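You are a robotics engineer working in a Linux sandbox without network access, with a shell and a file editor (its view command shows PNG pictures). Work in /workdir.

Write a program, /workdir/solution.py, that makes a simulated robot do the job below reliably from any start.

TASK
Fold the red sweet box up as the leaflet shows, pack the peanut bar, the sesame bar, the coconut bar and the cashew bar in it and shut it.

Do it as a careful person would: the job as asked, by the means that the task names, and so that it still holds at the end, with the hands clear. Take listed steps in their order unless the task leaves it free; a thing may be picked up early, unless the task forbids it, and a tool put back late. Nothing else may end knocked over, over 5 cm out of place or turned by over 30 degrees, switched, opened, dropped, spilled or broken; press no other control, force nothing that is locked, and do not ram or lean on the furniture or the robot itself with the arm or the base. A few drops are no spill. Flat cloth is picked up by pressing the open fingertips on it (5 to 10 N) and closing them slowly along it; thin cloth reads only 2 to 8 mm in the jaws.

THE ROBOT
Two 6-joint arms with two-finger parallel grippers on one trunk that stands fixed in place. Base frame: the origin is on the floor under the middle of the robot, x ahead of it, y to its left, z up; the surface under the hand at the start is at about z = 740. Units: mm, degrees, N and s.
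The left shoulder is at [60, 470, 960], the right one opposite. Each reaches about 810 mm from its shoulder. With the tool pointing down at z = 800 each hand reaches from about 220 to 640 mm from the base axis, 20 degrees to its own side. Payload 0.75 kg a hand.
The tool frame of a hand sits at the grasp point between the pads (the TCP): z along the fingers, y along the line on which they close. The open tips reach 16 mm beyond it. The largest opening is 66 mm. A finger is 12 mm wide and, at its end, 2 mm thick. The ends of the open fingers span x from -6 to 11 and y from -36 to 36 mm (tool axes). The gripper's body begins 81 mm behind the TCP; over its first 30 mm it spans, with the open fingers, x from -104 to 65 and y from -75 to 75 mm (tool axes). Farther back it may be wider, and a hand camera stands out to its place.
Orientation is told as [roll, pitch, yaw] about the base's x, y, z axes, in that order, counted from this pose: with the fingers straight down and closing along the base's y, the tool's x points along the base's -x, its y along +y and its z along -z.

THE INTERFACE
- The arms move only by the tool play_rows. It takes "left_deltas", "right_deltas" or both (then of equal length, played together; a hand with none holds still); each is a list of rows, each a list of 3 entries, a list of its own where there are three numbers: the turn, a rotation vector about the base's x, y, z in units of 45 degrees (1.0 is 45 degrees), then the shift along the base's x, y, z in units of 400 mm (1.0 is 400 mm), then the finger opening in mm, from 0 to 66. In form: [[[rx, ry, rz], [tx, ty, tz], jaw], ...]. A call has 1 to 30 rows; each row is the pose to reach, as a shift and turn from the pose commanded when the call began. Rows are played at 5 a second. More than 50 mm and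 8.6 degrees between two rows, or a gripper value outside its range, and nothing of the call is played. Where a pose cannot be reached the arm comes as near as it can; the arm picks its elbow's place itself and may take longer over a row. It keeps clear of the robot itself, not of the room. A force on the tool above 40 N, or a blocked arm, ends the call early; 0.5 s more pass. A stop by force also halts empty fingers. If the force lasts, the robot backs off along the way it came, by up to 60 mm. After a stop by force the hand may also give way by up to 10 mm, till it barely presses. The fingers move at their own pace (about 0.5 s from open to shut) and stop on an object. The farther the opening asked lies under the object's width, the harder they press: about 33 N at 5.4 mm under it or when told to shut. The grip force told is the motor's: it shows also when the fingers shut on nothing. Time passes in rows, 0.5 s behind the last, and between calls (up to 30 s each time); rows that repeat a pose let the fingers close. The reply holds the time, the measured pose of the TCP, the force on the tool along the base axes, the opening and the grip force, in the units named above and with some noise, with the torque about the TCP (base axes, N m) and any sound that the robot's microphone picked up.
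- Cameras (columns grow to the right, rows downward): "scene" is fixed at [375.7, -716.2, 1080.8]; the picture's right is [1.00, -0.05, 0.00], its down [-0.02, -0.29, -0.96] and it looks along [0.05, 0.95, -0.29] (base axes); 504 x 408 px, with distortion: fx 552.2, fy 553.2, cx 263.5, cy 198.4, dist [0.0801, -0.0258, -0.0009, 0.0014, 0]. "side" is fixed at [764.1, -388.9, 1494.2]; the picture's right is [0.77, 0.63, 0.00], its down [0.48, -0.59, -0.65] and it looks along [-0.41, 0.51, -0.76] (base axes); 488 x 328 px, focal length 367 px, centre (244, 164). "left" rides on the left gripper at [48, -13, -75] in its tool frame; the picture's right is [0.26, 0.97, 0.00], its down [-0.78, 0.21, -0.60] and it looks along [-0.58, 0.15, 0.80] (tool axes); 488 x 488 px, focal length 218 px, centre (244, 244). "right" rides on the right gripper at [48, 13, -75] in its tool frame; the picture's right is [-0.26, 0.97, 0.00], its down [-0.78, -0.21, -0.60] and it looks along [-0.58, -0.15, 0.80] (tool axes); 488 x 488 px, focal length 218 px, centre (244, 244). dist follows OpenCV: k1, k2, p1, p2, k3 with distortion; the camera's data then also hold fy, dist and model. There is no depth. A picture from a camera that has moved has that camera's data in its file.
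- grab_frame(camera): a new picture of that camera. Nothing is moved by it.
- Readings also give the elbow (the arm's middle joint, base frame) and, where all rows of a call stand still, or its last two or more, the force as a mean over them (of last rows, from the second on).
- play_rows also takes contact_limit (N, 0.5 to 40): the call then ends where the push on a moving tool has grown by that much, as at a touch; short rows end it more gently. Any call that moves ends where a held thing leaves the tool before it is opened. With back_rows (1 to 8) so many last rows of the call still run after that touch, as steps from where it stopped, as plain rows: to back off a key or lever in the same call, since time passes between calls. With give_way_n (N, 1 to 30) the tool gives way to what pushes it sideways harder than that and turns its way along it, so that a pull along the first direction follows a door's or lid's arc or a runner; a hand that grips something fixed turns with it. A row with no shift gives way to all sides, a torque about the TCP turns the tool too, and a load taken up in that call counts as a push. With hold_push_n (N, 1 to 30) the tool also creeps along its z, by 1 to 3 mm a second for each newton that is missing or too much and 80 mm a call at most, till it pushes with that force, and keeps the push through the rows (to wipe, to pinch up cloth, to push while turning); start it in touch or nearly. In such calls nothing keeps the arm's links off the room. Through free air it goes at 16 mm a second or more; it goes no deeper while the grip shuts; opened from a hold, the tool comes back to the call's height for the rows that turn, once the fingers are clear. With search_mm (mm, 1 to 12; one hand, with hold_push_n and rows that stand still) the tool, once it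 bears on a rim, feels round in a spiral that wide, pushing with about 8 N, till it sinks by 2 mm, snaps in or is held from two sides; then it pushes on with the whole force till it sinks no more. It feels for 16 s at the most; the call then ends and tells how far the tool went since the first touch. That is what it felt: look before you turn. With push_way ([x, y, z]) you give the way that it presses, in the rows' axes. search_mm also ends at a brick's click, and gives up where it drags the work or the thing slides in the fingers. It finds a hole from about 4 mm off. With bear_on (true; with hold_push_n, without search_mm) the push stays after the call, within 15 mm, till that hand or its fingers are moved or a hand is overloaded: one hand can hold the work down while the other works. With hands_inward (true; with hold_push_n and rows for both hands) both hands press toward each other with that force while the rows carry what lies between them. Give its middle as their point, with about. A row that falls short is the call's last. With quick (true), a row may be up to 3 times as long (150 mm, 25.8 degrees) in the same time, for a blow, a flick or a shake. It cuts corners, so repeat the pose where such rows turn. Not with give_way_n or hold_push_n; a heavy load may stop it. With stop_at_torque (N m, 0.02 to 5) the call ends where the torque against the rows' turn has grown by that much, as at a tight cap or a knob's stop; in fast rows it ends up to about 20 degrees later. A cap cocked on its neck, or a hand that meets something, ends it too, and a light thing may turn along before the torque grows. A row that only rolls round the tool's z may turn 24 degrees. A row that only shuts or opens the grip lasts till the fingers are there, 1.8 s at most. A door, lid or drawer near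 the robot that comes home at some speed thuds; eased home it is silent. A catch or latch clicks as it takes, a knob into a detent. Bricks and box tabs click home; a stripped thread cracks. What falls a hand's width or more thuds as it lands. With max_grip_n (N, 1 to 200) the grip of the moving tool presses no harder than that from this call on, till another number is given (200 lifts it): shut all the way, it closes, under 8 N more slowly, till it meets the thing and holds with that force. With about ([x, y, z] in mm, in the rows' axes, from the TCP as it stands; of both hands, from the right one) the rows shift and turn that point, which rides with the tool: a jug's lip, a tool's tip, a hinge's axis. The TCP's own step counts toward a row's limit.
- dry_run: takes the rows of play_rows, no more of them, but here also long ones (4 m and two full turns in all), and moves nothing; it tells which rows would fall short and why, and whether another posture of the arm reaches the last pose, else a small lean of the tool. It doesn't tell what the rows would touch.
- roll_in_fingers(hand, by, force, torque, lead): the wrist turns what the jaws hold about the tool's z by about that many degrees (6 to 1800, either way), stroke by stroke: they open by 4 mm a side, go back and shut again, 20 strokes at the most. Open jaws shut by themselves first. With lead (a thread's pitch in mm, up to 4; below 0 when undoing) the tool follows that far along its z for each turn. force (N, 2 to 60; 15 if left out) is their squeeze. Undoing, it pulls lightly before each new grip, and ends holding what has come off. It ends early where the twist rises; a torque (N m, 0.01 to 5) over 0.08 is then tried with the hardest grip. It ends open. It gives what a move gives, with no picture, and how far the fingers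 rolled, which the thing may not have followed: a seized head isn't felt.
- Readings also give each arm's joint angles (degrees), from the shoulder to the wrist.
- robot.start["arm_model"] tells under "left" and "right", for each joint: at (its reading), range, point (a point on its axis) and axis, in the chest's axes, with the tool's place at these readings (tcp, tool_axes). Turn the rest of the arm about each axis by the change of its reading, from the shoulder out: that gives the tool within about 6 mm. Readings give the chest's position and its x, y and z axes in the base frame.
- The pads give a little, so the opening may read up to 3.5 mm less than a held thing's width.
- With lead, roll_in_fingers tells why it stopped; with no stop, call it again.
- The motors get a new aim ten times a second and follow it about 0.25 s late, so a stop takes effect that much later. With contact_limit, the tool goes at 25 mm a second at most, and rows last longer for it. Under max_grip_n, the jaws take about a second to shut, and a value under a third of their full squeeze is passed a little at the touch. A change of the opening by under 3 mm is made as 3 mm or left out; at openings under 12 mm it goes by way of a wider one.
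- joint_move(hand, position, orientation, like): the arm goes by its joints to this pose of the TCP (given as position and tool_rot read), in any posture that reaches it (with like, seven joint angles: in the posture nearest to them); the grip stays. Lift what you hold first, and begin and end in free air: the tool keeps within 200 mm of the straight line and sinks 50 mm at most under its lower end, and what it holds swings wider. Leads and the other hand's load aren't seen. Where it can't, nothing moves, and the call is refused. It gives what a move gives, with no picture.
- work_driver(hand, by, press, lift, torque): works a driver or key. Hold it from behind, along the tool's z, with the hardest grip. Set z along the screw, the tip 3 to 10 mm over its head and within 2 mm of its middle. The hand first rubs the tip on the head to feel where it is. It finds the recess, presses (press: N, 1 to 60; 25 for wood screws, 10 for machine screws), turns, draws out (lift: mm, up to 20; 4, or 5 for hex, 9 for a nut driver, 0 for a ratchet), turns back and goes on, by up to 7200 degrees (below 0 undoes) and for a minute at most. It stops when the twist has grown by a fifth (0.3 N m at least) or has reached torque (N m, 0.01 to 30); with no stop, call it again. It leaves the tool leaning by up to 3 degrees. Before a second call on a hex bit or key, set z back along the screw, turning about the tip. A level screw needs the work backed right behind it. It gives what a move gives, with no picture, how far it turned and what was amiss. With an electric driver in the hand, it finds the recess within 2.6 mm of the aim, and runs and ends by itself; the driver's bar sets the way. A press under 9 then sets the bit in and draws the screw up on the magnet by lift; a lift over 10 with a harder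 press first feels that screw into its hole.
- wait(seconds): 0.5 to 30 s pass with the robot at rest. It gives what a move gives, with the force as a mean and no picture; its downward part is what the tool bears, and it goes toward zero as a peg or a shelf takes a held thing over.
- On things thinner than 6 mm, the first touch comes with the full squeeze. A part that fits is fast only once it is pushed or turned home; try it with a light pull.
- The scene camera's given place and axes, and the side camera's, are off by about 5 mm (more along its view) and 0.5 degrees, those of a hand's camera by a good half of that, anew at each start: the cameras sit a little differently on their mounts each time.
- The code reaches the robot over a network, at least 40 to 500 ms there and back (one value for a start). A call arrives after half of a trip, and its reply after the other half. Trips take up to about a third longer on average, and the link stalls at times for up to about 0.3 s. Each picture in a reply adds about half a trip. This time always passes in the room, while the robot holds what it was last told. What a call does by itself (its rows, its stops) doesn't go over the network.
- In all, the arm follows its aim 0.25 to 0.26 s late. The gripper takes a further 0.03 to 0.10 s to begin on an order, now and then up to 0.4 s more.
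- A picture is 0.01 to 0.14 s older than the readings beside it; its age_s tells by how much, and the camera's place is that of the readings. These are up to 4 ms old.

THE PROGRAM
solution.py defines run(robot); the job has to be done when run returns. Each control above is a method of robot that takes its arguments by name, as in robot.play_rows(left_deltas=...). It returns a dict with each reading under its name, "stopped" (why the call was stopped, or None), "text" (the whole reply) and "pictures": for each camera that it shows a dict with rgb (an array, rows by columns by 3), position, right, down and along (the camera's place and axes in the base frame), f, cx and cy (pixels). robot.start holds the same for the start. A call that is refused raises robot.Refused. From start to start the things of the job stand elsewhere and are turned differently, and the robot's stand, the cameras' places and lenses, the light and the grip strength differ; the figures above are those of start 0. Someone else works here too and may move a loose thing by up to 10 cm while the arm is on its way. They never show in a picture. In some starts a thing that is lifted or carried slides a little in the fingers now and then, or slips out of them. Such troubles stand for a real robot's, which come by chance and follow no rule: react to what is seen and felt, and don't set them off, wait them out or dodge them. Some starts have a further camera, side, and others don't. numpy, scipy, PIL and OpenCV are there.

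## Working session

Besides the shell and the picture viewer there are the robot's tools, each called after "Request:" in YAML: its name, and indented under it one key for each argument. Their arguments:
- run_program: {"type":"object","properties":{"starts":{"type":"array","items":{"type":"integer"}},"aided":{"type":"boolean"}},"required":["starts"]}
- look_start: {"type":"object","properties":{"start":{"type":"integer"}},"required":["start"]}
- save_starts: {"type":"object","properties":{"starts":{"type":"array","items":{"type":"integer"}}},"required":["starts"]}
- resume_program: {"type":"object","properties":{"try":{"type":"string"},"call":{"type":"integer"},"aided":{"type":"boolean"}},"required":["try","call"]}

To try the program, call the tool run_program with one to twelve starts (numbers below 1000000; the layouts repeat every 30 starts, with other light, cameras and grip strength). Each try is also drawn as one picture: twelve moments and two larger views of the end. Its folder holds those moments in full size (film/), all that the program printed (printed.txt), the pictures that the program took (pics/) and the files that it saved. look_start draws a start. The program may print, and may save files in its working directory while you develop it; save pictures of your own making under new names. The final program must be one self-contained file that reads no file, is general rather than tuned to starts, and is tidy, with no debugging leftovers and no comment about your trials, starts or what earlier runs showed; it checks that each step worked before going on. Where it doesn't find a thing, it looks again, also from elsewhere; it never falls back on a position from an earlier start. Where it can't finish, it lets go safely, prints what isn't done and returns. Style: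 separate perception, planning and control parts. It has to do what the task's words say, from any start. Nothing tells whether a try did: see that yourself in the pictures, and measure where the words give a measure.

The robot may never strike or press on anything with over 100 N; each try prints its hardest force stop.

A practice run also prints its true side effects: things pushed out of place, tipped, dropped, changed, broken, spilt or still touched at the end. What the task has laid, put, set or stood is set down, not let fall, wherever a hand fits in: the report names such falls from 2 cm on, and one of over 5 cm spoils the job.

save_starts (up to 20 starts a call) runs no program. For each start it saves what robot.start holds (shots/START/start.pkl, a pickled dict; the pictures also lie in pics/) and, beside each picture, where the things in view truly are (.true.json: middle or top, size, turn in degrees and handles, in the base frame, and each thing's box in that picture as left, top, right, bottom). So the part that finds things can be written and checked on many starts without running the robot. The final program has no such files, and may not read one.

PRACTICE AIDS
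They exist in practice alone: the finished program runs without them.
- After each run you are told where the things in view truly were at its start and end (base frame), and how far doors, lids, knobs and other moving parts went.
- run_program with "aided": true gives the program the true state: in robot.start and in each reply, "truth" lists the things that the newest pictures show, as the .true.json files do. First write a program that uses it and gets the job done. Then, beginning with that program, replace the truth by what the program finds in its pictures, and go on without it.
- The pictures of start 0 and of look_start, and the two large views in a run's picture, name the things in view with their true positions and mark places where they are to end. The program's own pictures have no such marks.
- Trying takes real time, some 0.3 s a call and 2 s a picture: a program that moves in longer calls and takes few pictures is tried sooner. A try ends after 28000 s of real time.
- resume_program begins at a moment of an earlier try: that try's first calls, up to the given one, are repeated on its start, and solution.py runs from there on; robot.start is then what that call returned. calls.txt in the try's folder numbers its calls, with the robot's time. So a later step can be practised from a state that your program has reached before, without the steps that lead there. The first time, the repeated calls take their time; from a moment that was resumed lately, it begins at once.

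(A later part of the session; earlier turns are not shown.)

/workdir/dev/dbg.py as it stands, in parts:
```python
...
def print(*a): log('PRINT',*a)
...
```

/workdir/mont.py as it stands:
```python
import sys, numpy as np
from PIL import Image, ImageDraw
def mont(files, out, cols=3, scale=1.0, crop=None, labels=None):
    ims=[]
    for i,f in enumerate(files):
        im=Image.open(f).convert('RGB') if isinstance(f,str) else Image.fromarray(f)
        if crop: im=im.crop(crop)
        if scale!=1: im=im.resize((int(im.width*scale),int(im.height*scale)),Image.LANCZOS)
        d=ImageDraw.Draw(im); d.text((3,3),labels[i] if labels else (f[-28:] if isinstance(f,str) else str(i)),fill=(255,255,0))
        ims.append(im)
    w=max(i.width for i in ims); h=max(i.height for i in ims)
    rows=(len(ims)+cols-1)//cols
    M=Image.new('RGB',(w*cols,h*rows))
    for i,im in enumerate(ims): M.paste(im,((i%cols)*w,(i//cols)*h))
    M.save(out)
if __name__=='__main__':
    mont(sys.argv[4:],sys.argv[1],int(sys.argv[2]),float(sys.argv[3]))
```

```bash
cd /workdir && for s in 1 21 27; do echo "#### $s"; sed -n '/=== 6 tip_base/,/lock_front 1/p' runs/047_start$s/out.txt | sed -E 's/ (lbe|rbe):[-0-9\/!]+//g; s/ (pean|sesa|coco|cash)[!?][^ ]*//g' | cut -c1-200 | head -60; done
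```

```text
#### 1
=== 6 tip_base  n=305 t=657 cpu=43
305 >> carry [376.  25. -83.]
    313 follow  r[-57  56  28] e[-1 -1  2] p[0 0 0] f[ -6 -12   1] g2 back:1 lfe:80 rs:85 rfe:79 box(369,27,-82) TILT2
321 look m890  ls:89 lfe:81/80 rs:88/85 rfe:80/79 box(375,24,-83)/(369,27,-82)
321 >> tip_base 0
    334 follow  r[   0 -101   66] e[0 1 0] p[0 0 1] f[17 -7 -4] g2 front:33 ls:86 lfe:80 rs:87 rfe:80 box(368,36,-82) TILT33
    335 dwell  r[   0 -101   66] e[0 1 0] p[0 0 1] f[12 -5 -2] g2 front:33 ls:86 lfe:80 rs:87 rfe:80 box(368,36,-82) TILT33
    337 follow  r[  23 -101   22] e[-2  1  1] p[0 0 0] f[-10   7  -5] g2 front:16 top:1 inner:1 ls:86 lfe:80 rs:88 rfe:80 box(369,27,-83)
345 look m778  front:18/16 ls:89/86 lfe:80/80 rs:91/87 rfe:80/80 box(375,23,-83)/(369,27,-83)
=== 7 crease_inner_wall  n=345 t=745 cpu=47
345 >> crease_inner_wall 0
    355 follow  l[-101    1   45] e[1 1 1] p[0 0 0] f[6 3 2] g2 front:21 top:8 inner:8 back:9 lfe:80 rfe:80 box(370,27,-83) TILT9
    356 follow  l[-106   -4    7] e[-2 -5 -4] p[ -2   0 -10] f[-7 -6 10] g2 r[82 -1  3] e[-6 -2  0] p[  0   0 -19] f[ 0 -1 24] g0 top:109 inner:17 lfe:80 rfe:80 box(366,31,-81)
    357 dwell  l[-105   -4    7] e[-2 -4 -5] p[ -2   0 -10] f[-4 -4 10] g2 r[82 -1  3] e[-6 -2  0] p[  0   0 -19] f[ 0 -1 24] g0 top:111 inner:15 lfe:80 rfe:80 box(366,31,-81)
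    358 follow  l[-91  -4  43] e[-3 -4 -2] p[ 4  0 -1] f[-25 -11   3] g2 r[82 -1  3] e[-5 -2  0] p[  0   0 -19] f[ 0 -3 25] g0 front:43 top:74 inner:5 back:3 ls:85 lfe:81 rfe:81 box(366,31,-81) TILT3
    359 dwell  l[-91  -4  43] e[-2 -4 -2] p[ 4  0 -1] f[-19  -8   4] g2 r[82 -1  3] e[-5 -2  0] p[  0   0 -19] f[ 0 -2 24] g0 front:45 top:73 inner:5 back:3 ls:85 lfe:81 rfe:81 box(366,31,-81) TILT3
    360 follow  l[-102   -4   32] e[ 1 -4 -1] p[0 0 0] f[13  6 -6] g2 r[82 -1  3] e[-5 -2  0] p[  0   0 -19] f[ 0 -1 25] g0 front:23 top:68 inner:4 back:3 lfe:80 rfe:80 box(366,31,-81) TILT3
365 look m323  front:24/22 top:23/65 inner:51/4 ls:88/84 lfe:80/80 rs:90/84 rfe:80/80 box(373,26,-82)/(366,31,-81)
=== 8 raise_front  n=365 t=799 cpu=49
365 >> raise_front 0
    374 follow  l[-94   0  10] e[-1  0  0] p[0 0 0] f[-5 -5  4] g66 front:22 top:65 inner:4 ls:84 lfe:80 rs:84 rfe:80 box(365,29,-81)
    375 drive  l[-86   0  20] e[-1 -1 -2] p[4 0 0] f[-4  1 -9] g66 front:40 top:65 inner:4 ls:84 lfe:80 rs:84 rfe:80 box(365,29,-81)
    377 drive  l[-80   0  25] e[-1 -1 -3] p[ 7  0 -1] f[-6  0 -9] g66 front:54 top:65 inner:4 ls:83 lfe:82 rs:83 rfe:82 box(365,29,-81)
    378 drive  l[-70   0  30] e[ 1 -1 -1] p[ 9  0 -2] f[-12  -2   3] g66 front:76 top:65 inner:4 ls:82 lfe:87 rs:82 rfe:87 box(365,29,-81)
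    379 drive  l[-63   0  31] e[ 2  0 -1] p[ 9  0 -3] f[-12  -3   6] g66 front:89 top:63 inner:4 ls:82 lfe:98 rs:82 rfe:98 box(365,29,-81)
    380 dwell  l[-62   0  31] e[ 3  0 -1] p[ 9  0 -3] f[-11  -2   5] g66 front:92 top:61 inner:4 ls:82 lfe:101 rs:82 rfe:101 box(365,29,-81)
    381 follow  l[-88  -1  22] e[ 2 -1  0] p[0 0 0] f[ 7  6 -8] g66 front:52 top:61 inner:4 ls:82 lfe:81 rs:82 rfe:81 box(365,29,-81)
386 look m289  front:50/52 top:24/61 inner:49/4! ls:87/82 lfe:80/81 rs:90/82! rfe:80/81 box(372,23,-82)/(365,29,-81)
=== 9 lock_front  n=386 t=842 cpu=51
386 >> lock_front 0
    397 follow  l[-82  39  20] e[-1  0 -1] p[ 0  0 -1] f[-5 -5  4] g66 front:52 top:61 inner:4 ls:82 lfe:81 rfe:81 box(363,26,-81)
    398 drive  l[-75  39  24] e[-1 -1  0] p[ 3  0 -1] f[-3 -1  4] g66 front:61 top:61 inner:4 ls:81 lfe:83 rfe:83 box(363,26,-81)
    399 drive  l[-67  39  28] e[2 0 1] p[ 4  0 -1] f[-1  1  4] g66 front:80 top:61 inner:4 ls:81 lfe:88 rfe:87 box(363,26,-81)
    400 drive  l[-65  39  28] e[1 0 0] p[ 4  0 -1] f[-2  1  3] g66 front:86 top:61 inner:4 ls:81 lfe:93 rfe:93 box(363,26,-81)
    401 follow  l[-64  38  30] e[ 2 -1  2] p[ 3  0 -1] f[-2  2  3] g36 front:88 top:60 inner:4 ls:82 lfe:96 rfe:96 box(363,25,-81)
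    402 drive  l[-65  38  27] e[ 1 -2 -1] p[ 2  0 -2] f[-4  0 -6] g35 front:84 top:66 inner:6 ls:82 lfe:91 rfe:91 box(363,25,-81)
    406 drive  l[-64  40  30] e[2 0 2] p[ 0  0 -6] f[ 1  2 -1] g33 front:87 top:67 inner:7 ls:82 lfe:95 rfe:95 box(363,25,-81)
    409 drive  l[-67  40  28] e[-1  0  0] p[ 0  0 -7] f[ 2  1 -1] g30 front:81 top:87 inner:9 ls:88 lfe:89 rfe:89 box(363,25,-81)
    410 drive  l[-67  40  27] e[-2  0  0] p[ 0  0 -8] f[-8 -7 11] g27 front:80 top:94 inner:12 ls:90 lfe:89 rfe:89 box(363,25,-81)
  !slip 414
    416 drive  l[-66  39  22] e[ 0  0 -3] p[  3   0 -14] f[6 6 4] g26 front:88 top:98 inner:32 ls:91 lfe:90 rfe:90 box(363,25,-81)
    420 drive  l[-63  35  16] e[ 2 -5 -7] p[-6  0  6] f[ 5 -1 -6] g21 front:88 top:98 inner:55 ls:91 lfe:90 rfe:90 box(362,25,-81)
  !slip 421
    426 drive  l[-63  45  24] e[2 5 3] p[-4  0 -4] f[-6 -5 14] g17 front:89 top:98 inner:57 ls:91 lfe:90 rfe:90 box(362,25,-81)
    430 drive  l[-61  45  24] e[3 5 3] p[ -5   0 -10] f[ 0 -3 19] g16 front:89 top:98 inner:58 ls:91 lfe:90 rfe:90 box(362,25,-81)
    434 drive  l[-61  44  24] e[3 5 3] p[ -8   0 -12] f[14  3  9] g16 front:88 top:96 inner:61 ls:91 lfe:90 rfe:90 box(362,26,-81)
    435 follow  l[-61  44  24] e[3 5 3] p[ -8   0 -12] f[15  3  7] g16 front:88 top:96 inner:62 ls:91 lfe:90 rfe:90 box(362,26,-81)
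    436 follow  l[-61  44  24] e[0 0 0] p[ 0  0 -7] f[-10  -8  16] g16 front:88 top:96 inner:62 ls:91 lfe:90 rfe:90 box(362,26,-81)
441 look m477  front:88/88 top:64/96 inner:126/62! ls:88/90 lfe:80/90! rs:91/90 rfe:79/90! box(369,22,-81)/(362,26,-81)
   override right front ear
   override left front ear
   override top
   override inner
    447 dwell  l[-62  48  24] e[0 0 0] p[ 0  0 -7] f[-5 -5 15] g16 r[-52 -58  42] e[ 3 -1 -6] p[ 0  0 -3] f[0 0 6] g0 front:88 top:96 inner:62 ls:90 lfe:90 rs:90 rfe:90 box(362,26,-81)
    449 dwell  l[-62  48  24] e[0 0 0] p[ 0  0 -9] f[ 0  0 18] g16 r[-52 -58  42] e[ 3 -1 -6] p[ 0  0 -9] f[-4  3 11] g0 front:88 top:96 inner:62 ls:90 lfe:90 rs:90 rfe:90 box(362,26,-81)
    451 dwell  l[-62  48  24] e[0 0 0] p[  0   0 -13] f[-9 -7 21] g16 r[-53 -58  42] e[ 2 -1 -6] p[  0   0 -15] f[ 7 -3 19] g0 front:88 top:96 inner:62 ls:90 lfe:90 rs:90 rfe:90 box(362,26,-81)
    453 dwell  r[-53 -58  42] e[ 2 -1 -6] p[  0   0 -19] f[-3  0 25] g0 front:88 top:96 inner:62 ls:90 lfe:90 rs:90 rfe:90 box(362,26,-81)
    455 dwell  r[-53 -58  42] e[ 2 -1 -6] p[  0   0 -22] f[ 9 -4 26] g0 front:88 top:96 inner:62 ls:90 lfe:90 rs:90 rfe:90 box(362,26,-81)
464 look m648  front:64/52! top:55/65 inner:85/35! ls:88/89 lfe:89/85 rs:91/87 rfe:90/84 box(368,29,-82)/(362,33,-81)
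   override front
#### 21
=== 6 tip_base  n=245 t=525 cpu=33
245 >> carry [376.  25. -83.]
    254 follow  r[-61  63  25] e[0 0 0] p[0 0 0] f[ -5 -13   3] g2 lfe:80 rs:86 rfe:79 box(372,25,-83) TILT1
262 look m790  ls:88 lfe:81/80 rs:90/86 rfe:81/79 box(376,26,-82)/(373,25,-83)
262 >> tip_base 0
    270 follow  r[   0 -101   67] e[1 0 1] p[0 0 1] f[ 22 -12   0] g2 front:33 ls:85 lfe:79 rs:88 rfe:83 box(371,35,-83) TILT33
    271 dwell  r[   0 -101   67] e[1 0 2] p[0 0 1] f[14 -8  1] g2 front:33 ls:85 lfe:79 rs:89 rfe:84 box(371,35,-83) TILT33
    273 follow  r[  24 -101   23] e[-1  0  1] p[0 0 0] f[-8  6 -1] g2 front:16 top:1 back:2 lfe:79 rs:90 rfe:80 box(373,27,-83) TILT2
281 look m613  front:17/15 ls:88/85 lfe:80/79 rs:91/88 rfe:80/80 box(377,27,-83)/(373,27,-83)
=== 7 crease_inner_wall  n=281 t=600 cpu=37
281 >> crease_inner_wall 0
    291 follow  l[-100   -1   45] e[ 2 -1  1] p[0 0 0] f[5 2 0] g4 front:20 top:5 inner:5 back:9 lfe:79 rfe:80 box(373,27,-83) TILT9
    292 follow  l[-110   -5    7] e[-6 -6 -4] p[ -2   0 -10] f[-13  -9  14] g2 top:38 inner:86 lfe:79 rfe:80 box(370,30,-82)
    293 dwell  l[-110   -5    7] e[-6 -6 -4] p[ -2   0 -10] f[-11 -10  15] g2 top:38 inner:88 lfe:79 rfe:80 box(370,30,-82)
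    294 follow  l[-91  -5  44] e[-3 -5 -2] p[ 4  0 -1] f[-24 -11   3] g2 front:49 top:25 inner:49 back:1 lfe:81 rfe:82 box(370,29,-82) TILT1
    295 dwell  l[-90  -4  44] e[-2 -5 -1] p[ 4  0 -1] f[-19  -9   4] g2 front:50 top:24 inner:49 back:1 lfe:82 rfe:82 box(371,29,-82) TILT1
    296 follow  l[-103   -5   30] e[ 0 -5 -2] p[0 0 0] f[12  5 -5] g2 front:30 top:20 inner:47 lfe:80 rfe:80 box(371,29,-82)
301 look m248  front:27/26 top:19/20 inner:51/47 ls:87/83 lfe:80/80 rs:90/84 rfe:80/80 box(375,30,-82)/(371,29,-82)
=== 8 raise_front  n=301 t=657 cpu=39
301 >> raise_front 0
    312 follow  l[-92   0  11] e[0 0 0] p[0 0 0] f[-6 -4  3] g66 front:26 top:20 inner:47 ls:83 lfe:80 rs:84 rfe:80 box(369,27,-82)
    313 drive  l[-85   0  21] e[0 0 0] p[4 0 0] f[ -2   1 -10] g66 front:40 top:20 inner:47 ls:83 lfe:80 rs:84 rfe:80 box(369,27,-82)
    315 drive  l[-80   0  26] e[-1  0 -2] p[ 6  0 -1] f[-7  0 -7] g66 front:51 top:20 inner:47 ls:82 lfe:81 rs:83 rfe:82 box(369,27,-82)
    316 drive  l[-71   0  29] e[ 1  0 -2] p[ 7  0 -2] f[-14  -6   4] g66 front:68 top:20 inner:47 ls:81 lfe:85 rs:82 rfe:85 box(369,27,-82)
    317 drive  l[-64   0  31] e[ 1  0 -1] p[ 8  0 -3] f[-12  -5   4] g66 front:82 top:20 inner:47 ls:81 lfe:88 rs:82 rfe:88 box(369,27,-82)
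    318 dwell  l[-62   0  31] e[ 3  0 -1] p[ 8  0 -3] f[-9 -1  4] g66 front:86 top:20 inner:47 ls:81 lfe:89 rs:82 rfe:89 box(369,27,-82)
    319 follow  l[-90   0  23] e[0 0 1] p[0 0 0] f[ 7  6 -7] g66 front:48 top:20 inner:47 ls:81 lfe:80 rs:82 rfe:80 box(369,27,-82)
324 look m198  front:49/48 top:15/20 inner:50/47 ls:86/81 lfe:80/80 rs:88/82 rfe:80/80 box(373,27,-82)/(369,27,-82)
=== 9 lock_front  n=324 t=699 cpu=41
324 >> lock_front 0
    334 follow  l[-81  40  19] e[ 0  0 -2] p[ 0  0 -1] f[-6 -6  5] g66 front:48 top:20 inner:47 ls:81 lfe:80 rfe:80 box(368,25,-82)
    338 drive  l[-73  40  24] e[ 2  1 -1] p[ 0  0 -1] f[-4 -2  4] g66 front:64 top:20 inner:47 ls:80 lfe:83 rfe:83 box(368,25,-82)
    342 drive  l[-72  41  24] e[-2  1 -3] p[ 3  0 -1] f[-3  1  2] g66 front:67 top:20 inner:47 ls:80 lfe:84 rfe:84 box(368,25,-82)
    343 drive  l[-64  41  27] e[ 1  1 -1] p[ 5  0 -1] f[-2  1  2] g66 front:85 top:20 inner:47 ls:80 lfe:88 rfe:88 box(368,25,-82)
    344 follow  l[-63  38  28] e[ 3 -2  0] p[ 4  0 -1] f[-2  0  4] g37 front:89 top:20 inner:47 ls:80 lfe:90 rfe:89 box(368,25,-82)
    348 drive  l[-64  42  29] e[2 2 1] p[ 0  0 -1] f[ 0  0 -5] g36 front:86 top:20 inner:52 ls:80 lfe:88 rfe:88 box(368,25,-82)
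    349 drive  l[-67  42  28] e[-1  2  0] p[-2  0 -2] f[-1 -2 -3] g34 front:84 top:27 inner:66 ls:80 lfe:88 rfe:88 box(368,25,-82)
    350 drive  l[-67  42  28] e[-1  2  0] p[-2  0 -4] f[ 0  0 -1] g30 front:83 top:31 inner:75 ls:80 lfe:88 rfe:88 box(368,25,-82)
    351 drive  l[-65  42  26] e[ 1  2 -1] p[-1  0 -5] f[-5 -5  8] g28 front:87 top:34 inner:86 ls:81 lfe:89 rfe:89 box(368,25,-82)
    354 drive  l[-64  42  25] e[1 3 0] p[-3  0 -7] f[-3 -5 10] g26 front:88 top:35 inner:96 ls:82 lfe:89 rfe:89 box(368,25,-82)
    356 drive  l[-63  42  23] e[2 3 0] p[-4  0 -9] f[ 0 -1 11] g23 front:89 top:38 inner:106 ls:84 lfe:89 rfe:89 box(368,25,-82)
  !slip 359
    362 drive  l[-68  41  16] e[-4  1 -5] p[-6  0 -4] f[15  5 -5] g19 front:91 top:48 inner:124 ls:87 lfe:90 rfe:90 box(368,25,-82)
    366 drive  l[-64  39  19] e[ 0  0 -2] p[-6  0  6] f[-2 -5 -2] g15 front:90 top:46 inner:122 ls:87 lfe:90 rfe:90 box(367,26,-81)
    367 drive  l[-62  39  21] e[2 0 0] p[-6  0  8] f[ 22   9 -11] g12 front:91 top:47 inner:124 back:1 ls:87 lfe:90 rfe:90 box(367,26,-81) TILT1
    368 follow  l[-63  39  22] e[1 0 1] p[-6  0  8] f[ 14   3 -11] g8 front:91 top:56 inner:123 back:1 ls:88 lfe:90 rfe:90 box(367,26,-81) TILT1
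    369 follow  l[-63  39  22] e[0 0 0] p[ 0  0 -7] f[-4 -3  0] g8 front:91 top:58 inner:121 back:1 ls:88 lfe:90 rfe:90 box(367,26,-81) TILT1
374 look m389  front:88/91 top:60/59 inner:125/120 ls:87/88 lfe:80/90! rs:89/88 rfe:80/90! box(369,25,-81)/(365,25,-82)
   override left front ear
   override right front ear
    379 dwell  l[-65  43  20] e[-1 -2 -1] p[ 0  0 -7] f[-1 -1 -1] g8 r[-53 -59  46] e[ 2 -1 -2] p[ 0  0 -3] f[ 2 -2  8] g0 front:91 top:60 inner:120 ls:88 lfe:90 rs:88 rfe:90 box(365,26,-82)
    381 dwell  l[-66  43  19] e[-2 -1 -2] p[ 0  0 -9] f[-1  0  0] g8 r[-53 -58  46] e[ 2 -1 -2] p[ 0  0 -9] f[-2  0 15] g0 front:91 top:60 inner:120 ls:88 lfe:90 rs:88 rfe:90 box(365,27,-81)
    383 dwell  l[-66  43  19] e[-2 -1 -3] p[  0   0 -13] f[-5 -3  5] g8 front:91 top:60 inner:119 ls:88 lfe:90 rs:88 rfe:90 box(365,27,-81)
    385 dwell  r[-38 -65  13] e[ 17  -7 -35] p[  0   0 -19] f[1 0 6] g0 front:91 top:61 inner:119 ls:88 lfe:90 rs:88 rfe:90 box(365,27,-82)
    387 dwell  r[-38 -64  12] e[ 17  -6 -36] p[  0   0 -22] f[-6  3  8] g0 front:91 top:61 inner:119 ls:88 lfe:90 rs:88 rfe:90 box(365,27,-82)
396 look m426  front:59/52! top:52/34 inner:100/73! ls:88/87 lfe:90/84 rs:90/87 rfe:90/85 box(372,33,-82)/(367,35,-82)
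   override top
   override inner
405 look+ m696  front:54/52 top:33/34 inner:73/73 ls:89 lfe:90/84 rs:91/87 rfe:90/85 box(371,35,-82)/(367,35,-82)
405 >> lock_front 1
#### 27
=== 6 tip_base  n=234 t=576 cpu=35
234 >> carry [376.  25. -83.]
    240 follow  r[-64  31  27] e[0 0 1] p[0 0 0] f[ -6 -13   2] g2 lfe:80 rs:84 rfe:79 box(374,27,-82) TILT1
247 look m644  ls:89 lfe:81/80 rs:88/84 rfe:80/79 box(376,26,-83)/(373,26,-82)
247 >> tip_base 0
    256 follow  r[   0 -102   66] e[0 0 0] p[0 0 1] f[18 -8 -2] g2 front:34 ls:86 lfe:80 rs:87 rfe:80 box(372,36,-82) TILT34
    257 dwell  r[   0 -102   66] e[0 0 0] p[0 0 1] f[12 -5  0] g2 front:34 ls:86 lfe:80 rs:87 rfe:80 box(372,36,-82) TILT34
    259 follow  r[  25 -102   23] e[1 0 1] p[0 0 0] f[-10   6  -3] g2 front:17 top:1 inner:1 back:2 ls:86 lfe:80 rs:88 rfe:80 box(373,27,-82) TILT2
267 look m661  front:18/16 ls:89/86 lfe:81/80 rs:91/88 rfe:80/80 box(376,25,-83)/(373,27,-82)
=== 7 crease_inner_wall  n=267 t=659 cpu=38
267 >> crease_inner_wall 0
    277 follow  l[-101    0   45] e[2 0 1] p[0 0 0] f[5 2 2] g2 front:22 top:8 inner:7 back:9 lfe:80 rfe:80 box(373,26,-82) TILT9
    278 follow  l[-105   -3    7] e[-2 -3 -4] p[ -3   0 -10] f[-10  -7  12] g2 r[83  0  4] e[-4  0  0] p[  0   0 -19] f[ 1 -4 25] g0 top:115 inner:10 lfe:80 rfe:80 box(370,30,-81)
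    279 dwell  l[-105   -3    7] e[-1 -3 -4] p[ -3   0 -10] f[-5 -5 11] g2 r[83  0  4] e[-4  0  0] p[  0   0 -19] f[ 1 -2 25] g0 top:118 inner:8 lfe:80 rfe:80 box(370,30,-81)
    280 follow  l[-91  -2  44] e[-3 -3 -2] p[ 3  0 -1] f[-26 -12   4] g2 r[83  0  4] e[-4  0  0] p[  0   0 -19] f[ 2 -2 26] g0 front:42 top:79 back:4 lfe:81 rfe:81 box(370,30,-81) TILT4
    281 dwell  l[-91  -2  44] e[-3 -3 -1] p[ 3  0 -1] f[-15  -7   3] g2 r[83  0  4] e[-4  0  0] p[  0   0 -19] f[ 1 -3 25] g0 front:44 top:78 back:4 lfe:81 rfe:81 box(370,30,-81) TILT4
    282 follow  l[-102   -3   30] e[ 1 -4 -2] p[0 0 0] f[14  7 -5] g2 r[83  0  4] e[-4  0  0] p[  0   0 -19] f[ 3 -2 26] g0 front:25 top:71 back:2 lfe:80 rfe:80 box(370,30,-81) TILT2
287 look m270  front:24/22 top:24/69 inner:52/-0! ls:88/85 lfe:80/80 rs:90/85 rfe:80/80 box(374,28,-81)/(370,30,-81)
=== 8 raise_front  n=287 t=716 cpu=41
287 >> raise_front 0
    297 follow  l[-94   0   9] e[-1  0  0] p[0 0 0] f[-7 -5  4] g66 front:22 top:69 ls:85 lfe:80 rs:85 rfe:80 box(368,28,-81)
    298 drive  l[-85   0  20] e[ 0  0 -2] p[4 0 0] f[ -3   0 -11] g66 front:42 top:69 ls:84 lfe:80 rs:84 rfe:80 box(368,28,-81)
    300 drive  l[-81   0  24] e[-2  0 -3] p[ 7  0 -1] f[-7  0 -9] g66 front:52 top:69 ls:83 lfe:82 rs:83 rfe:82 box(368,28,-81)
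    301 drive  l[-70   0  30] e[ 1  0 -1] p[ 9  0 -2] f[-12  -3   2] g66 front:75 top:69 ls:82 lfe:87 rs:82 rfe:86 box(368,28,-81)
    302 drive  l[-64   0  31] e[ 1  0 -1] p[ 9  0 -3] f[-14  -4   4] g66 front:87 top:66 ls:82 lfe:96 rs:82 rfe:96 box(368,28,-81)
    303 dwell  l[-63   0  31] e[ 2 -1 -1] p[ 9  0 -3] f[-10  -2   2] g66 front:90 top:65 ls:82 lfe:100 rs:82 rfe:100 box(368,28,-81)
    304 follow  l[-90   0  23] e[0 0 1] p[0 0 0] f[ 8  6 -7] g66 front:51 top:65 ls:82 lfe:81 rs:82 rfe:81 box(368,28,-81)
309 look m175  front:52/51 top:24/65 inner:48/-0! ls:87/82 lfe:80/81 rs:88/82 rfe:79/81 box(372,26,-81)/(368,28,-81)
=== 9 lock_front  n=309 t=765 cpu=43
309 >> lock_front 0
    320 follow  l[-81  39  21] e[-1  0  0] p[ 0  0 -1] f[-7 -6  3] g66 front:51 top:65 ls:82 lfe:81 rfe:81 box(367,27,-81)
    321 drive  l[-76  40  25] e[-1  0  0] p[ 2  0 -1] f[-1  1  4] g66 front:62 top:65 ls:81 lfe:83 rfe:83 box(367,27,-81)
    322 drive  l[-69  40  28] e[0 0 1] p[ 4  0 -1] f[0 3 5] g66 front:79 top:65 ls:81 lfe:87 rfe:87 box(367,27,-81)
    323 drive  l[-66  40  28] e[-1  0  0] p[ 5  0 -1] f[-2  2  3] g66 front:85 top:64 ls:81 lfe:92 rfe:92 box(368,27,-81)
    324 follow  l[-63  36  29] e[ 3 -3  2] p[ 5  0 -1] f[0 1 4] g36 front:92 top:63 ls:82 lfe:102 rfe:102 box(368,27,-81)
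    325 drive  l[-64  36  27] e[ 1 -3 -1] p[ 4  0 -2] f[-4 -1 -7] g34 front:88 top:67 inner:1 ls:82 lfe:98 rfe:98 box(368,27,-81)
    329 drive  l[-64  39  30] e[ 1 -1  2] p[ 0  0 -5] f[ 0  0 -2] g34 front:88 top:70 inner:2 ls:83 lfe:97 rfe:97 box(368,27,-81)
    332 drive  l[-66  40  27] e[-1  0 -1] p[ 0  0 -6] f[ 0  1 -1] g31 front:82 top:90 inner:4 ls:89 lfe:89 rfe:89 box(368,27,-81)
    333 drive  l[-66  40  27] e[-1  0  0] p[ 0  0 -6] f[-8 -7  8] g28 front:84 top:97 inner:6 ls:90 lfe:89 rfe:89 box(368,27,-81)
  !slip 334
  !slip 336
    338 drive  l[-65  39  24] e[ 1 -1 -1] p[ 1  0 -8] f[10  7 -1] g26 front:87 top:98 inner:24 ls:90 lfe:89 rfe:89 box(368,27,-81)
  !slip 339
    344 drive  l[-63  37  23] e[ 1 -3  0] p[-4  0  1] f[ 7  0 -6] g23 front:88 top:97 inner:44 ls:90 lfe:89 rfe:89 box(368,26,-81)
  !slip 345
    350 drive  l[-64  40  26] e[0 1 5] p[ -1   0 -10] f[-12  -8  23] g16 front:88 top:97 inner:60 ls:90 lfe:90 rfe:90 box(368,26,-81)
    354 drive  l[-60  36  16] e[ 3 -3 -5] p[-9  0  2] f[10  0 -1] g20 front:88 top:95 inner:63 ls:90 lfe:90 rfe:90 box(367,27,-81)
    358 drive  l[-60  36  20] e[ 4 -4 -1] p[-11   0   9] f[ 23   6 -13] g19 front:88 top:92 inner:67 back:2 ls:90 lfe:90 rfe:90 box(367,29,-81) TILT2
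    359 follow  l[-60  36  20] e[ 3 -4 -1] p[-11   0   9] f[ 21   4 -11] g19 front:88 top:91 inner:69 back:2 ls:90 lfe:90 rfe:90 box(367,29,-81) TILT2
    360 follow  l[-62  36  17] e[-1  0 -4] p[ 0  0 -7] f[-3 -2 10] g19 front:88 top:90 inner:70 ls:90 lfe:90 rfe:90 box(367,29,-81)
365 look m364  front:89/88 top:58/90 inner:122/71! ls:88/90 lfe:80/90! rs:90/90 rfe:80/90! box(370,27,-81)/(367,29,-81)
   override right front ear
   override left front ear
   override top
   override inner
    369 dwell  l[-61  38  16] e[-1  0 -4] p[ 0  0 -7] f[-1 -1 11] g18 r[-52 -57  43] e[ 3  0 -5] p[ 0  0 -3] f[-2  0  7] g0 front:88 top:90 inner:71 ls:90 lfe:90 rs:90 rfe:90 box(367,29,-81)
    371 dwell  l[-61  38  16] e[-1  1 -4] p[ 0  0 -9] f[-6 -2 13] g18 r[-52 -57  43] e[ 3  0 -5] p[ 0  0 -9] f[ 1 -1 14] g0 front:88 top:90 inner:71 ls:90 lfe:90 rs:90 rfe:90 box(367,29,-81)
  !call 372 stopped None ["right hand out of reach, approached as far as the arm can: row 1 (row 1: the arm would meet the robot's body; "]
PRINT Trouble in lock_front: a pose was out of reach
381 look m506  front:71/52! top:46/69 inner:49/41! ls:90/88 lfe:89/86 rs:90/87 rfe:90/85 box(369,28,-80)/(366,29,-80)
```

```bash
cd /workdir && ls dev | tr '\n' ' '; echo; cat dev/x22.py | head -80
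```

```text
an1.py an10.py an11.py an12.py an13.py an14.py an15.py an16.py an17.py an18.py an19.py an2.py an20.py an21.py an22.py an3.py an4.py an5.py an6.py an7.py an8.py an9.py base.py dbg.py dbg_v1.py e1.py e2.py e3.py ed.py fake.py fake_v1.py fsum.py kin.py m1.py m2.py m3.py model.py old_skills.py ortho.py ortho2.py p1.py p2.py p3.py plot.py render.py see.py src_v1 src_v2 src_v3 t1.py t2.py t3.py t4.py t5.py util.py x1.py x10.py x11.py x12.py x13.py x14.py x15.py x16.py x17.py x18.py x19.py x2.py x20.py x21.py x22.py x23.py x24.py x25.py x26.py x27.py x28.py x29.py x3.py x30.py x31.py x4.py x5.py x6.py x7.py x8.py x9.py 
def sides(S,to=134):
    rig=S.rig
    S.break_edges(); S.look(HANDS+('side',),{'left side':14,'right side':14})
    for h,s in SIGN.items():
        S.rest(h); S.press(OTHER[h],0,-s*10,tilt=30)
        S.scoop(h,h+' side',(0,s*142.7),S.box.R@vec(0,s,0),((14,45,80),(6,7,11)),to,7.5)
        S.look((h,'side'),{h+' side':82}); S.unpress(OTHER[h])
def ears(S):
    rig=S.rig
    for h,s in SIGN.items():
        S.rest(h); S.press(OTHER[h],0,-s*32,tilt=33)
        for e,n,to in ((-1,' front ear',136),(1,' back ear',136)):
            box=S.box; R=leaning(90,s*90)@turn((0,0,180*(e<0)))
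            def grip(a): return on_panel(box.folded({h+n:a}),h+n,e*(59.2+32),s*123,1.5,R,push=UP*1.5*sind(a))
            S.pinch(h,grip(0))
            S.follow(h,[grip(a) for a in angles(0,to)]); S.dwell(); S.note('held')
            S.follow(h,[grip(a) for a in angles(to,to*.6)]); S.leave(h,jaw=24,back=40)
            S.look((h,),{h+n:to*.6})
        S.unpress(OTHER[h])
def crease(S,h):
    rig=S.rig; o=OTHER[h]; toward=S.box.yaw+180
    S.press(o,88,0,toward+180,tilt=38,force=20)
    box=S.box; f0=box['front']; U=box.R[:,0]
    def state(f,b): return box.folded({'front':f,'top':0,'inner':b})
    def grip(f,b,**k): return on_panel(state(f,b),'inner',-121,0,1.5,leaning(90,180,90),**k)
    R=grip(47,0).R; side=-np.sign(R[2,1])
    def under(f,depth,jaw=30): return Pose(state(f,0).at(-148.5,0,0,'inner')+depth*R[:,2],R,jaw,pad(side,jaw))
    a=under(f0,10); a=a.shifted(-min(4,a.at[2]-TABLE-4)*UP)
    S.go(h,a.shifted(-16*U),back=20)
    S.follow(h,[a,under(f0+3,13),under(35,22),under(47,27.5)],step=5)
    S.follow(h,[under(47,27.5,j) for j in (20,10,3)]+[grip(47,0)]*3); snap(rig,h); S.note('pinched')
    for f,b,dn,out in ((25,25,5,4),(4,48,9,5),(2,80,11,4),(2,124,11,3)):
        S.follow(h,[grip(f,b,push=-UP*dn-U*out)],step=5); snap(rig,h); S.note(f'{f},{b}')
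    S.dwell(); S.note('held')
    S.follow(h,[grip(f,b,push=p) for f,b,p in ((20,100,-4*UP),(48,76,4*U-2*UP))],step=5)
    S.dwell(4); S.note('held')
    S.follow(h,[grip(26,72)]); S.leave(h,jaw=30,back=45); S.look((h,'side'),{'front':22,'top':3,'inner':70})
    S.unpress(o)
def fronthand(box,at,tilt,jaw,push=(0,0,0)):
    R=box.R@leaning(tilt,180,90); return Pose(at,R,jaw,pad(-np.sign(R[:,1]@box.R[:,0]),jaw),push)
def front_up(S,h):
    rig=S.rig; o=OTHER[h]; toward=S.box.yaw+180
    S.press(o,5,0,toward+180,tilt=35,force=22)
    box=S.box; U=box.R[:,0]
    def under(f,r): return fronthand(box,box.folded({'front':f}).at(-103.7+r,0,0,'front'),45,66,-UP*max(0,f-45)/12)
    a=under(box['front'],8).shifted(-3*UP)
    S.go(h,a.shifted(-18*U),back=20); S.follow(h,[a],step=5); F=3*U
    for f in (45,60,75,87):
        F=S.drive(h,[under(f,10)],U,F+U); S.note(f'f{f} F{F@U:.1f}')
    S.dwell(); S.note('held'); snap(rig,'side','scene',h,o)
    rig.move({h:[under(70,10),under(45,10).shifted(-5*U)]},step=8,free=False); S.leave(h,back=40)
    S.look((h,'side'),{'front':53}); S.unpress(o)
def roll(S,h,rn=14,rf=20,fe=86):
    rig=S.rig; o=OTHER[h]; toward=S.box.yaw+180
    S.press(o,46,0,toward+180,tilt=38,force=22)
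    box=S.box; f0=box['front']; b0=box['top']+box['inner']; U=box.R[:,0]
    def state(f,b,top=None):
        top=top or np.interp(b,(b0,max(b0+1,110),180),(box['top'],box['top']+8,68)); return box.folded({'front':f,'top':top,'inner':b-top})
    def under(f,tilt): return fronthand(box,state(f,b0).at(-103.7+rn,0,0,'front'),tilt,66,-UP*2)
    def grip(b,more=0,top=None):
        B=state(np.interp(b,(130,175),(fe,90)),b,top); N=B.at(-103.7+rn,0,0,'front'); d=(B.at(-110.4-rf,0,0,'inner')-N)@box.R
        return fronthand(box,N,max(0 if top is None else -7,np.arctan2(d[2],d[0])/DEG+more),np.linalg.norm(d))
    a=under(f0,46); S.go(h,a.shifted(-8*U),back=20); S.follow(h,[a],step=4); F=2*U
    for f,t in ((65,48),(78,53),(fe,57)):
        F=S.drive(h,[under(f,t)],U,F+U); S.note(f'f{f} F{F@U:.1f}')
    F=F-2*UP; S.follow(h,[grip(b0,4).but(push=F)]*3); S.note('gap')
    for b,du,dw in ((b0+8,-1,-1),(92,-1,-1),(104,-1,-1),(116,0,-1),(130,0,-1),(145,1,0),(160,1,1),(170,1,1),(179.5,0,1)):
        F=S.drive(h,[grip(b)]*2,[U,UP] if b<125 else U,F+du*U+dw*UP); S.note(f'{b:.0f} F{F@box.R}')
        if b in (130,170): snap(rig,'side',o)
    g=rig.goal(h); S.follow(h,[g.but(jaw=0)]*4); snap(rig,'side',o); S.note('shut'); checkpoint(rig,'shut')
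    S.follow(h,[grip(180,top=90).but(jaw=0,push=F-8*UP)]); S.dwell(3); snap(rig,'side',o); S.note('held')
    S.leave(h,jaw=40,back=50); S.look((h,'side','scene')); S.unpress(OTHER[h])
def experiment(rig):
    S=Skills(rig); h='left'; o='right'
    if CK is None: S.look((),{'left side':86,'right side':86,**{a+b:80 for a in HANDS for b in (' front ear',' back ear')}})
    S.press(h,-88,0,S.box.yaw+180); S.pitch(o,o,25,'front',33); S.look(HANDS+('side',),{'front':16}); checkpoint(rig,'pitched')
    crease(S,h); checkpoint(rig,'creased')
    if S.box['inner']<45: return
    front_up(S,h); checkpoint(rig,'frontup')
    roll(S,h); checkpoint(rig,'rolled')
```

```bash
cd /workdir && grep -n "max_grip" dev/x2[3-9].py dev/x3*.py | cut -c1-220; for r in runs/0{33,34,35,36,37,38,39,40,41,42,43,44,45,46}_start2; do echo $r $(grep -c . $r/out.txt) $(grep -il click $r/out.txt); done; cat build.sh; ls runs/047_start21 | tr '\n' ' '; ls -la runs/047_start21/281.ck
```

```text
dev/x29.py:49:    S.go(h,a,back=50); rig.move({h:[a.but(jaw=0)]*7},free=False,max_grip_n=5); S.note('gripped'); log('grip',rig.arms[h].grip)
dev/x29.py:52:    rig.move({h:[b.but(jaw=42)]*3+[b.but(jaw=42).shifted(70*UP)]},step=20,max_grip_n=200); log(name,bar_at(rig,name))
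dev/x30.py:55:    S.go(h,a,back=50); rig.move({h:[a.but(jaw=0)]*7},free=False,max_grip_n=5)
dev/x30.py:58:    rig.move({h:[b.but(jaw=40)]*3+[b.but(jaw=40).shifted(70*UP)]},step=20,max_grip_n=200); log(name,S.box.local(vec(*bar_at(rig,name)[:2],TABLE)))
dev/x31.py:56:    S.go(h,a.shifted(22*UP),back=30,within=1.5); rig.move({h:[a]},step=10); show(rig,'at bar',[h]); rig.move({h:[a.but(jaw=0)]*7},free=False,max_grip_n=5)
dev/x31.py:59:    rig.move({h:[b.but(jaw=40)]*3+[b.but(jaw=40).shifted(70*UP)]},step=20,max_grip_n=200); log(name,S.box.local(vec(*bar_at(rig,name)[:2],TABLE)))
runs/033_start2 38
runs/034_start2 51
runs/035_start2 8
runs/036_start2 24
runs/037_start2 22
runs/038_start2 21 runs/038_start2/out.txt
runs/039_start2 47
runs/040_start2 26 runs/040_start2/out.txt
runs/041_start2 40 runs/041_start2/out.txt
runs/042_start2 43 runs/042_start2/out.txt
runs/043_start2 16
runs/044_start2 48
runs/045_start2 41
runs/046_start2 57
#!/bin/bash
# build.sh "python settings" [checkpoint] : debug build;  build.sh clean : the plain program
cd /workdir
if [ "$1" = clean ]; then cat src/[0-8]*.py > solution.py; else
{ cat src/[0-8]*.py dev/dbg.py; if [ -n "$2" ]; then python3 - "$2" <<'P'
import base64,sys,pickle
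print('CK=%r'%base64.b64encode(open(sys.argv[1],'rb').read()))
d=pickle.load(open('/workdir/shots/2/start.pkl','rb')); print('MODEL=%r'%base64.b64encode(pickle.dumps({k:d[k] for k in('arm_model','chest position','chest axes')})))
P
else echo "CK=None"; fi; echo "$1"; } > solution.py; fi; python3 -m py_compile solution.py
120.ck 142.ck 163.ck 205.ck 23.ck 245.ck 262.ck 281.ck 301.ck 324.ck 405.ck 45.ck 480.ck 532.ck 569.ck 584.ck 604.ck 62.ck 624.ck 644.ck 658.ck 97.ck calls.txt clutter23.pkl film film.png out.txt pics printed.txt solution.py updates.pkl views.pkl -rw-r--r-- 1 agent agent 157274 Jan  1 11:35 runs/047_start21/281.ck
```

```bash
cd /workdir && sed -n '/lock_front 1/,$p' runs/047_start21/out.txt | sed -E 's/ (lbe|rbe|ls|rs):[-0-9\/!]+//g; s/ (pean|sesa|coco|cash)[!?][^ ]*//g' | cut -c1-180 | head -42; echo; grep -v "^    " runs/047_start24/out.txt | cut -c1-200 | head -30
```

```text
405 >> lock_front 1
    415 follow  l[-80  40  22] e[-1  0  0] p[ 0  0 -1] f[-7 -6  3] g66 front:52 top:34 inner:72 lfe:84 rfe:85 box(367,35,-82)
    416 drive  l[-74  40  25] e[1 0 0] p[ 2  0 -1] f[0 1 3] g66 front:66 top:34 inner:72 lfe:86 rfe:87 box(367,35,-82)
    417 drive  l[-68  40  27] e[1 1 0] p[ 3  0 -1] f[-1  1  4] g66 front:80 top:34 inner:72 lfe:88 rfe:88 box(367,35,-82)
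    418 drive  l[-64  40  28] e[1 0 0] p[ 4  0 -1] f[-2  1  3] g66 front:89 top:34 inner:72 lfe:90 rfe:90 box(367,35,-82)
    419 follow  l[-63  41  31] e[2 1 3] p[ 3  0 -1] f[-3  0 -5] g29 front:90 top:34 inner:72 lfe:91 rfe:90 box(367,35,-82)
    420 drive  l[-66  40  28] e[0 1 1] p[ 2  0 -2] f[-7 -4  4] g29 front:84 top:35 inner:78 lfe:89 rfe:89 box(367,35,-82)
  !slip 421
    426 drive  l[-65  39  24] e[ 0  0 -3] p[1 0 1] f[-5 -2  1] g27 front:83 top:40 inner:86 lfe:88 rfe:89 box(367,34,-82)
    427 drive  l[-65  39  26] e[0 0 1] p[0 0 3] f[-9 -7  3] g26 front:83 top:40 inner:89 lfe:89 rfe:89 box(367,34,-82)
    429 drive  l[-63  39  24] e[2 0 1] p[1 0 0] f[-9 -6  4] g23 front:87 top:46 inner:98 lfe:89 rfe:89 box(367,34,-82)
  !slip 430
    432 drive  l[-63  40  22] e[1 0 1] p[ 1  0 -1] f[-9 -6  5] g18 front:89 top:49 inner:110 lfe:89 rfe:89 box(367,34,-82)
    433 drive  l[-62  40  22] e[2 0 1] p[ 2  0 -1] f[-10  -4   5] g14 front:90 top:49 inner:116 lfe:90 rfe:90 box(367,34,-82)
  !slip 434
    439 drive  l[-62  39  22] e[ 2 -1  0] p[-1  0  0] f[4 0 0] g11 front:90 top:53 inner:120 lfe:90 rfe:90 box(366,34,-82)
    440 follow  l[-63  38  22] e[ 1 -1  1] p[-1  0  0] f[-1 -2  0] g8 front:91 top:57 inner:122 lfe:90 rfe:90 box(366,34,-82)
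    441 follow  l[-62  38  22] e[0 0 0] p[ 0  0 -7] f[-8 -3  6] g8 front:91 top:58 inner:121 lfe:90 rfe:90 box(366,34,-82)
446 look m387  front:91/91 top:58/59 inner:120/120 lfe:90/90 rfe:90/90 box(370,33,-82)/(366,34,-82)
    452 dwell  l[-64  39  21] e[0 0 0] p[ 0  0 -7] f[-2 -1  6] g8 r[-54 -58  47] e[ 1  0 -1] p[ 0  0 -3] f[10 -5 11] g0 front:91 top:60 inner:120 lfe:90 rfe:90 box(366,34,-82)
    454 dwell  l[-64  39  21] e[0 0 0] p[ 0  0 -9] f[ 4  4 11] g8 r[-55 -58  47] e[ 0  0 -1] p[ 0  0 -9] f[ 0 -1 19] g0 front:91 top:60 inner:119 lfe:90 rfe:90 box(366,34,-82)
    456 dwell  l[-64  40  21] e[0 1 0] p[  0   0 -13] f[ 3  4 14] g8 front:91 top:61 inner:119 lfe:90 rfe:90 box(366,34,-82)
    458 dwell  front:90 top:62 inner:117 lfe:90 rfe:90 box(366,34,-82)
    460 dwell  front:90 top:66 inner:114 lfe:90 rfe:90 box(366,34,-82)
    462 dwell  front:90 top:73 inner:107 lfe:90 rfe:90 box(366,34,-82)
471 look m533  front:53/52 top:37/43 inner:80/73 lfe:90/84 rfe:90/85 box(370,32,-82)/(365,32,-82)
480 look+ m709  front:55/52 top:40/43 inner:76/73 lfe:90/84 rfe:90/85 box(369,32,-82)/(365,32,-82)
480 >> lock_front 2
    490 follow  l[-81  41  22] e[-2  1 -1] p[ 0  0 -1] f[-7 -4  4] g66 front:52 top:43 inner:73 lfe:84 rfe:85 box(366,33,-82)
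    491 drive  l[-76  41  24] e[-1  2 -1] p[ 2  0 -1] f[0 2 3] g66 front:64 top:43 inner:73 lfe:86 rfe:86 box(366,33,-82)
    492 drive  l[-69  41  27] e[1 2 0] p[ 4  0 -1] f[-1  1  3] g66 front:81 top:43 inner:73 lfe:88 rfe:88 box(366,33,-82)
    493 drive  l[-65  40  28] e[0 1 0] p[ 5  0 -1] f[-1  2  3] g66 front:89 top:43 inner:73 lfe:90 rfe:89 box(366,33,-82)
    494 follow  l[-64  41  29] e[2 1 1] p[ 5  0 -1] f[-13  -6   7] g28 front:91 top:42 inner:72 lfe:92 rfe:91 box(366,33,-82)
    495 drive  l[-64  41  27] e[1 2 1] p[ 4  0 -2] f[-10  -5   5] g26 front:90 top:44 inner:76 lfe:92 rfe:90 box(366,33,-82)
    496 drive  l[-64  41  26] e[1 2 1] p[ 3  0 -4] f[-10  -5   5] g26 front:90 top:47 inner:80 lfe:91 rfe:90 box(366,33,-82)
    497 drive  l[-64  41  23] e[0 1 0] p[ 4  0 -5] f[-12  -5   6] g22 front:90 top:53 inner:91 lfe:92 rfe:90 box(367,33,-82)
    498 drive  l[-64  41  22] e[0 1 1] p[ 5  0 -5] f[-16  -6   8] g18 front:91 top:56 inner:101 lfe:92 rfe:90 box(367,33,-82)
    499 drive  l[-63  41  22] e[0 1 1] p[ 6  0 -6] f[-14  -4   8] g15 front:91 top:58 inner:107 lfe:91 rfe:90 box(367,33,-82)
    500 drive  l[-63  41  21] e[0 1 0] p[ 6  0 -6] f[ 8 10 -1] g11 front:91 top:59 inner:115 lfe:90 rfe:90 box(367,33,-82)
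    501 follow  l[-65  41  22] e[-1  1  0] p[ 6  0 -6] f[ 7  9 -1] g8 front:91 top:61 inner:119 lfe:90 rfe:90 box(367,33,-82)
    502 follow  l[-65  41  22] e[0 0 0] p[ 0  0 -7] f[12  7  1] g8 front:91 top:61 inner:119 lfe:90 rfe:90 box(367,33,-82)
507 look m389  front:91/91 top:61/61 inner:120/119 lfe:90/90 rfe:90/90 box(371,33,-82)/(367,33,-82)

mirrored True
23 survey {'pean': (293, -319, 740, 165), 'sesa': (499, -399, 740, 92), 'coco': (528, 85, 740, 143), 'cash': (360, 91, 740, 89)}
23 bearings  box(310,-132,34)/(308,-132,34) pean!3mm,-1deg,tilt5 cash!2mm,-0deg,tilt2
  errors [ 0.1  0.3 -0.1 -0.4 -0.8  2.8] [-0.7  0.3  0.2  2.2 -1.1 -0.7]
=== 1 break_edges  n=23 t=47 cpu=8
23 >> park peanut bar
43 look m750  box(309,-133,34)/(307,-134,34) cash!3mm,1deg,tilt2
43 >> park coconut bar
63 look m649  box(309,-133,34)/(307,-134,34) cash!3mm,0deg,tilt2
63 >> park cashew bar
  !call 79 stopped None ['heard: thud']
84 look m746  box(309,-133,34) cash?
84 >> drag [338. -42.   0.]
103 look m843  box(325,-64,19) cash?
103 >> drag [338. -42.   0.]
120 look m844  box(344,-50,14) cash?
120 >> park coconut bar
140 look m706  box(344,-50,14) cash?
140 >> drag [338. -42.   0.]
157 look m862  box(349,-50,12) cash?
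157 >> drag [338. -42.   0.]
175 look m857  box(349,-49,11) cash?
175 >> drag [338. -42.   0.]
194 look m848  box(348,-46,9) cash?
194 >> drag [338. -42.   0.]
212 look m849  box(348,-47,9) cash?
212 >> drag [338. -42.   0.]
230 look m861  box(347,-46,8) cash?
230 >> drag [338. -42.   0.]
249 look m860  box(343,-46,6) cash?
```

```bash
cd /workdir && cat dev/util.py | head -50; cat dev/see.py; sed -n '63,84p' runs/047_start24/calls.txt | cut -c1-200
```

```text
import sys,pickle,glob,json,time,os
sys.path.insert(0,'/workdir')
from mont import mont
for _f in sorted(glob.glob('/workdir/src/[0-8]*.py')): exec(compile(open(_f).read(),_f,'exec'))
np.set_printoptions(precision=2,suppress=True,linewidth=220)
K6=[0,1,3,4,5,6]
def draw(box,v,scale=1,gamma=0.8):
    im=cv2.resize((255*(v.rgb/255.)**gamma).astype(np.uint8),None,fx=scale,fy=scale).copy(); k=RIM[:,0].astype(int)
    n=box.axes[k][:,:,2]; P=np.einsum('nij,nj->ni',box.axes[k][:,:,:2],RIM[:,1:3])+box.origins[k]; P=P+n*CARD*(((v.eye-P)*n).sum(1)>0)[:,None]
    vis=(box.first_hit(v.eye,P-v.eye)[1]>1-2/np.linalg.norm(P-v.eye,axis=1))&((P-v.eye)@v.R[:,2]>20)
    for p in (v.project(P[vis])+.5)*scale-.5: cv2.circle(im,(int(round(p[0])),int(round(p[1]))),max(0,int(scale)-1),(0,255,255),-1)
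    return im
def start_views(s):
    d=pickle.load(open(f'/workdir/shots/{s}/start.pkl','rb'))
    ch={h:Chain(d['arm_model'][h],d['chest position'],d['chest axes']) for h in HANDS}
    vs=[View(n,p) for n,p in d['pictures'].items()]
    for v in vs:
        if v.name in HANDS:
            o,a=camera_mount(v.name); R=v.told_R@a.T; v.q=ch[v.name].solve(v.told_eye-R@o,R,ch[v.name].at)[0]; v.gap=66
    T={}
    for f in glob.glob(f'/workdir/shots/{s}/pics/*.true.json'):
        for t in json.load(open(f))['things']: T[t['name']]=t
    return d,ch,vs,T
def load_views(d):
    out=[]
    with open(d+'/views.pkl','rb') as f:
        while True:
            try: out.append(pickle.load(f))
            except EOFError: return out
def revive(r):
    ch={}
    for h,c in r['chains'].items(): ch[h]=Chain.__new__(Chain); ch[h].__dict__.update(c)
    W=World(ch); W.x=r['x'].copy(); W.cov=r['cov'].copy(); v=View(r['name'],r['pic']); v.q=r['q']; v.gap=r['gap']; W.place(v)
    for h,(q,g) in r['qs'].items(): v.cover(W.parts(h,q,g)[:2 if h==v.name else None])
    return W,v
def last_run(): return sorted(glob.glob('/workdir/runs/*'))[-1]
def load_states(d):
    out=[]
    with open(d+'/states.pkl','rb') as f:
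        while True:
            try: out.append(pickle.load(f))
            except EOFError: return out
"""python3 dev/see.py run camera n1,n2.. [scale] [x0,y0,x1,y1] [draw]: montage of the views taken at/after these call numbers"""
exec(open('/workdir/dev/util.py').read())
d=last_run() if sys.argv[1]=='last' else glob.glob(f'/workdir/runs/{sys.argv[1]}_*')[0]
V=load_views(d); ims=[]; labs=[]; scale=float(sys.argv[4]) if len(sys.argv)>4 else 1
for cam in sys.argv[2].split(','):
    for n in sys.argv[3].split(','):
        r=min((r for r in V if r['name']==cam),key=lambda r:abs(r['n']-int(n))); W,v=revive(r)
        im=draw(W.box,v,scale) if 'draw' in sys.argv else cv2.resize((255*(v.rgb/255.)**0.75).astype(np.uint8),None,fx=scale,fy=scale,interpolation=cv2.INTER_CUBIC)
        if len(sys.argv)>5 and ',' in sys.argv[5]:
            x0,y0,x1,y1=[int(float(a)*scale) for a in sys.argv[5].split(',')]; im=im[y0:y1,x0:x1]
        ims.append(np.ascontiguousarray(im)); labs.append(f"{cam} {r['n']}")
mont(ims,'/workdir/tmp/see.png',min(len(ims),max(1,1500//ims[0].shape[1])),labels=labs)
63 118.6 s grab_frame
64 125.9 s play_rows
65 126.3 s grab_frame
66 126.9 s grab_frame
67 129.4 s play_rows
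68 131.1 s play_rows
69 133.5 s play_rows
70 135.4 s play_rows
71 138.4 s play_rows
72 138.8 s grab_frame
73 139.4 s grab_frame
74 141.7 s play_rows
75 143.4 s play_rows
76 145.2 s play_rows
77 147.1 s play_rows
78 148.1 s play_rows
79 150.9 s play_rows
80 151.3 s grab_frame
81 155.9 s play_rows
82 156.3 s grab_frame
83 156.9 s grab_frame
84 157.5 s grab_frame
```

```bash
cd /workdir && sed -i "s|glob.glob(f'/workdir/runs/{sys.argv\[1\]}_\*')\[0\]|(glob.glob(f'/workdir/runs/{sys.argv[1]}')+glob.glob(f'/workdir/runs/{sys.argv[1]}_*'))[0]|" dev/see.py && rm -f tmp/*.png; python3 dev/see.py 047_start24 left,scene 65,72,80 1 && python3 - <<'E'
import pickle
for n in (63,84):
    d=pickle.load(open(f'/workdir/runs/047_start24/{n}.ck','rb')); print({k:(v[2]['p'].round(),round(v[2]['yaw'])) for k,v in d['skills']['bars'].items()})
E
sed -n '/park cashew/,/84 look/p' runs/047_start24/out.txt
```

```text
{'sesame bar': (array([ 501., -398.,  740.]), 93), 'cashew bar': (array([360.,  91., 740.]), 89), 'peanut bar': (array([ 296., -344.,  740.]), 1), 'coconut bar': (array([543., 127., 740.]), 150)}
{'sesame bar': (array([ 500., -398.,  740.]), 93), 'peanut bar': (array([ 296., -344.,  740.]), 0), 'coconut bar': (array([544., 126., 740.]), 149), 'cashew bar': (array([456., 248., 740.]), 90)}
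63 >> park cashew bar
    78 follow  l[336 233   6] e[ 2 -2  0] p[ 0  0 -2] f[0 0 4] g34  box(307,-134,34)
  !call 79 stopped None ['heard: thud']
84 look m746  box(309,-133,34) cash?
```

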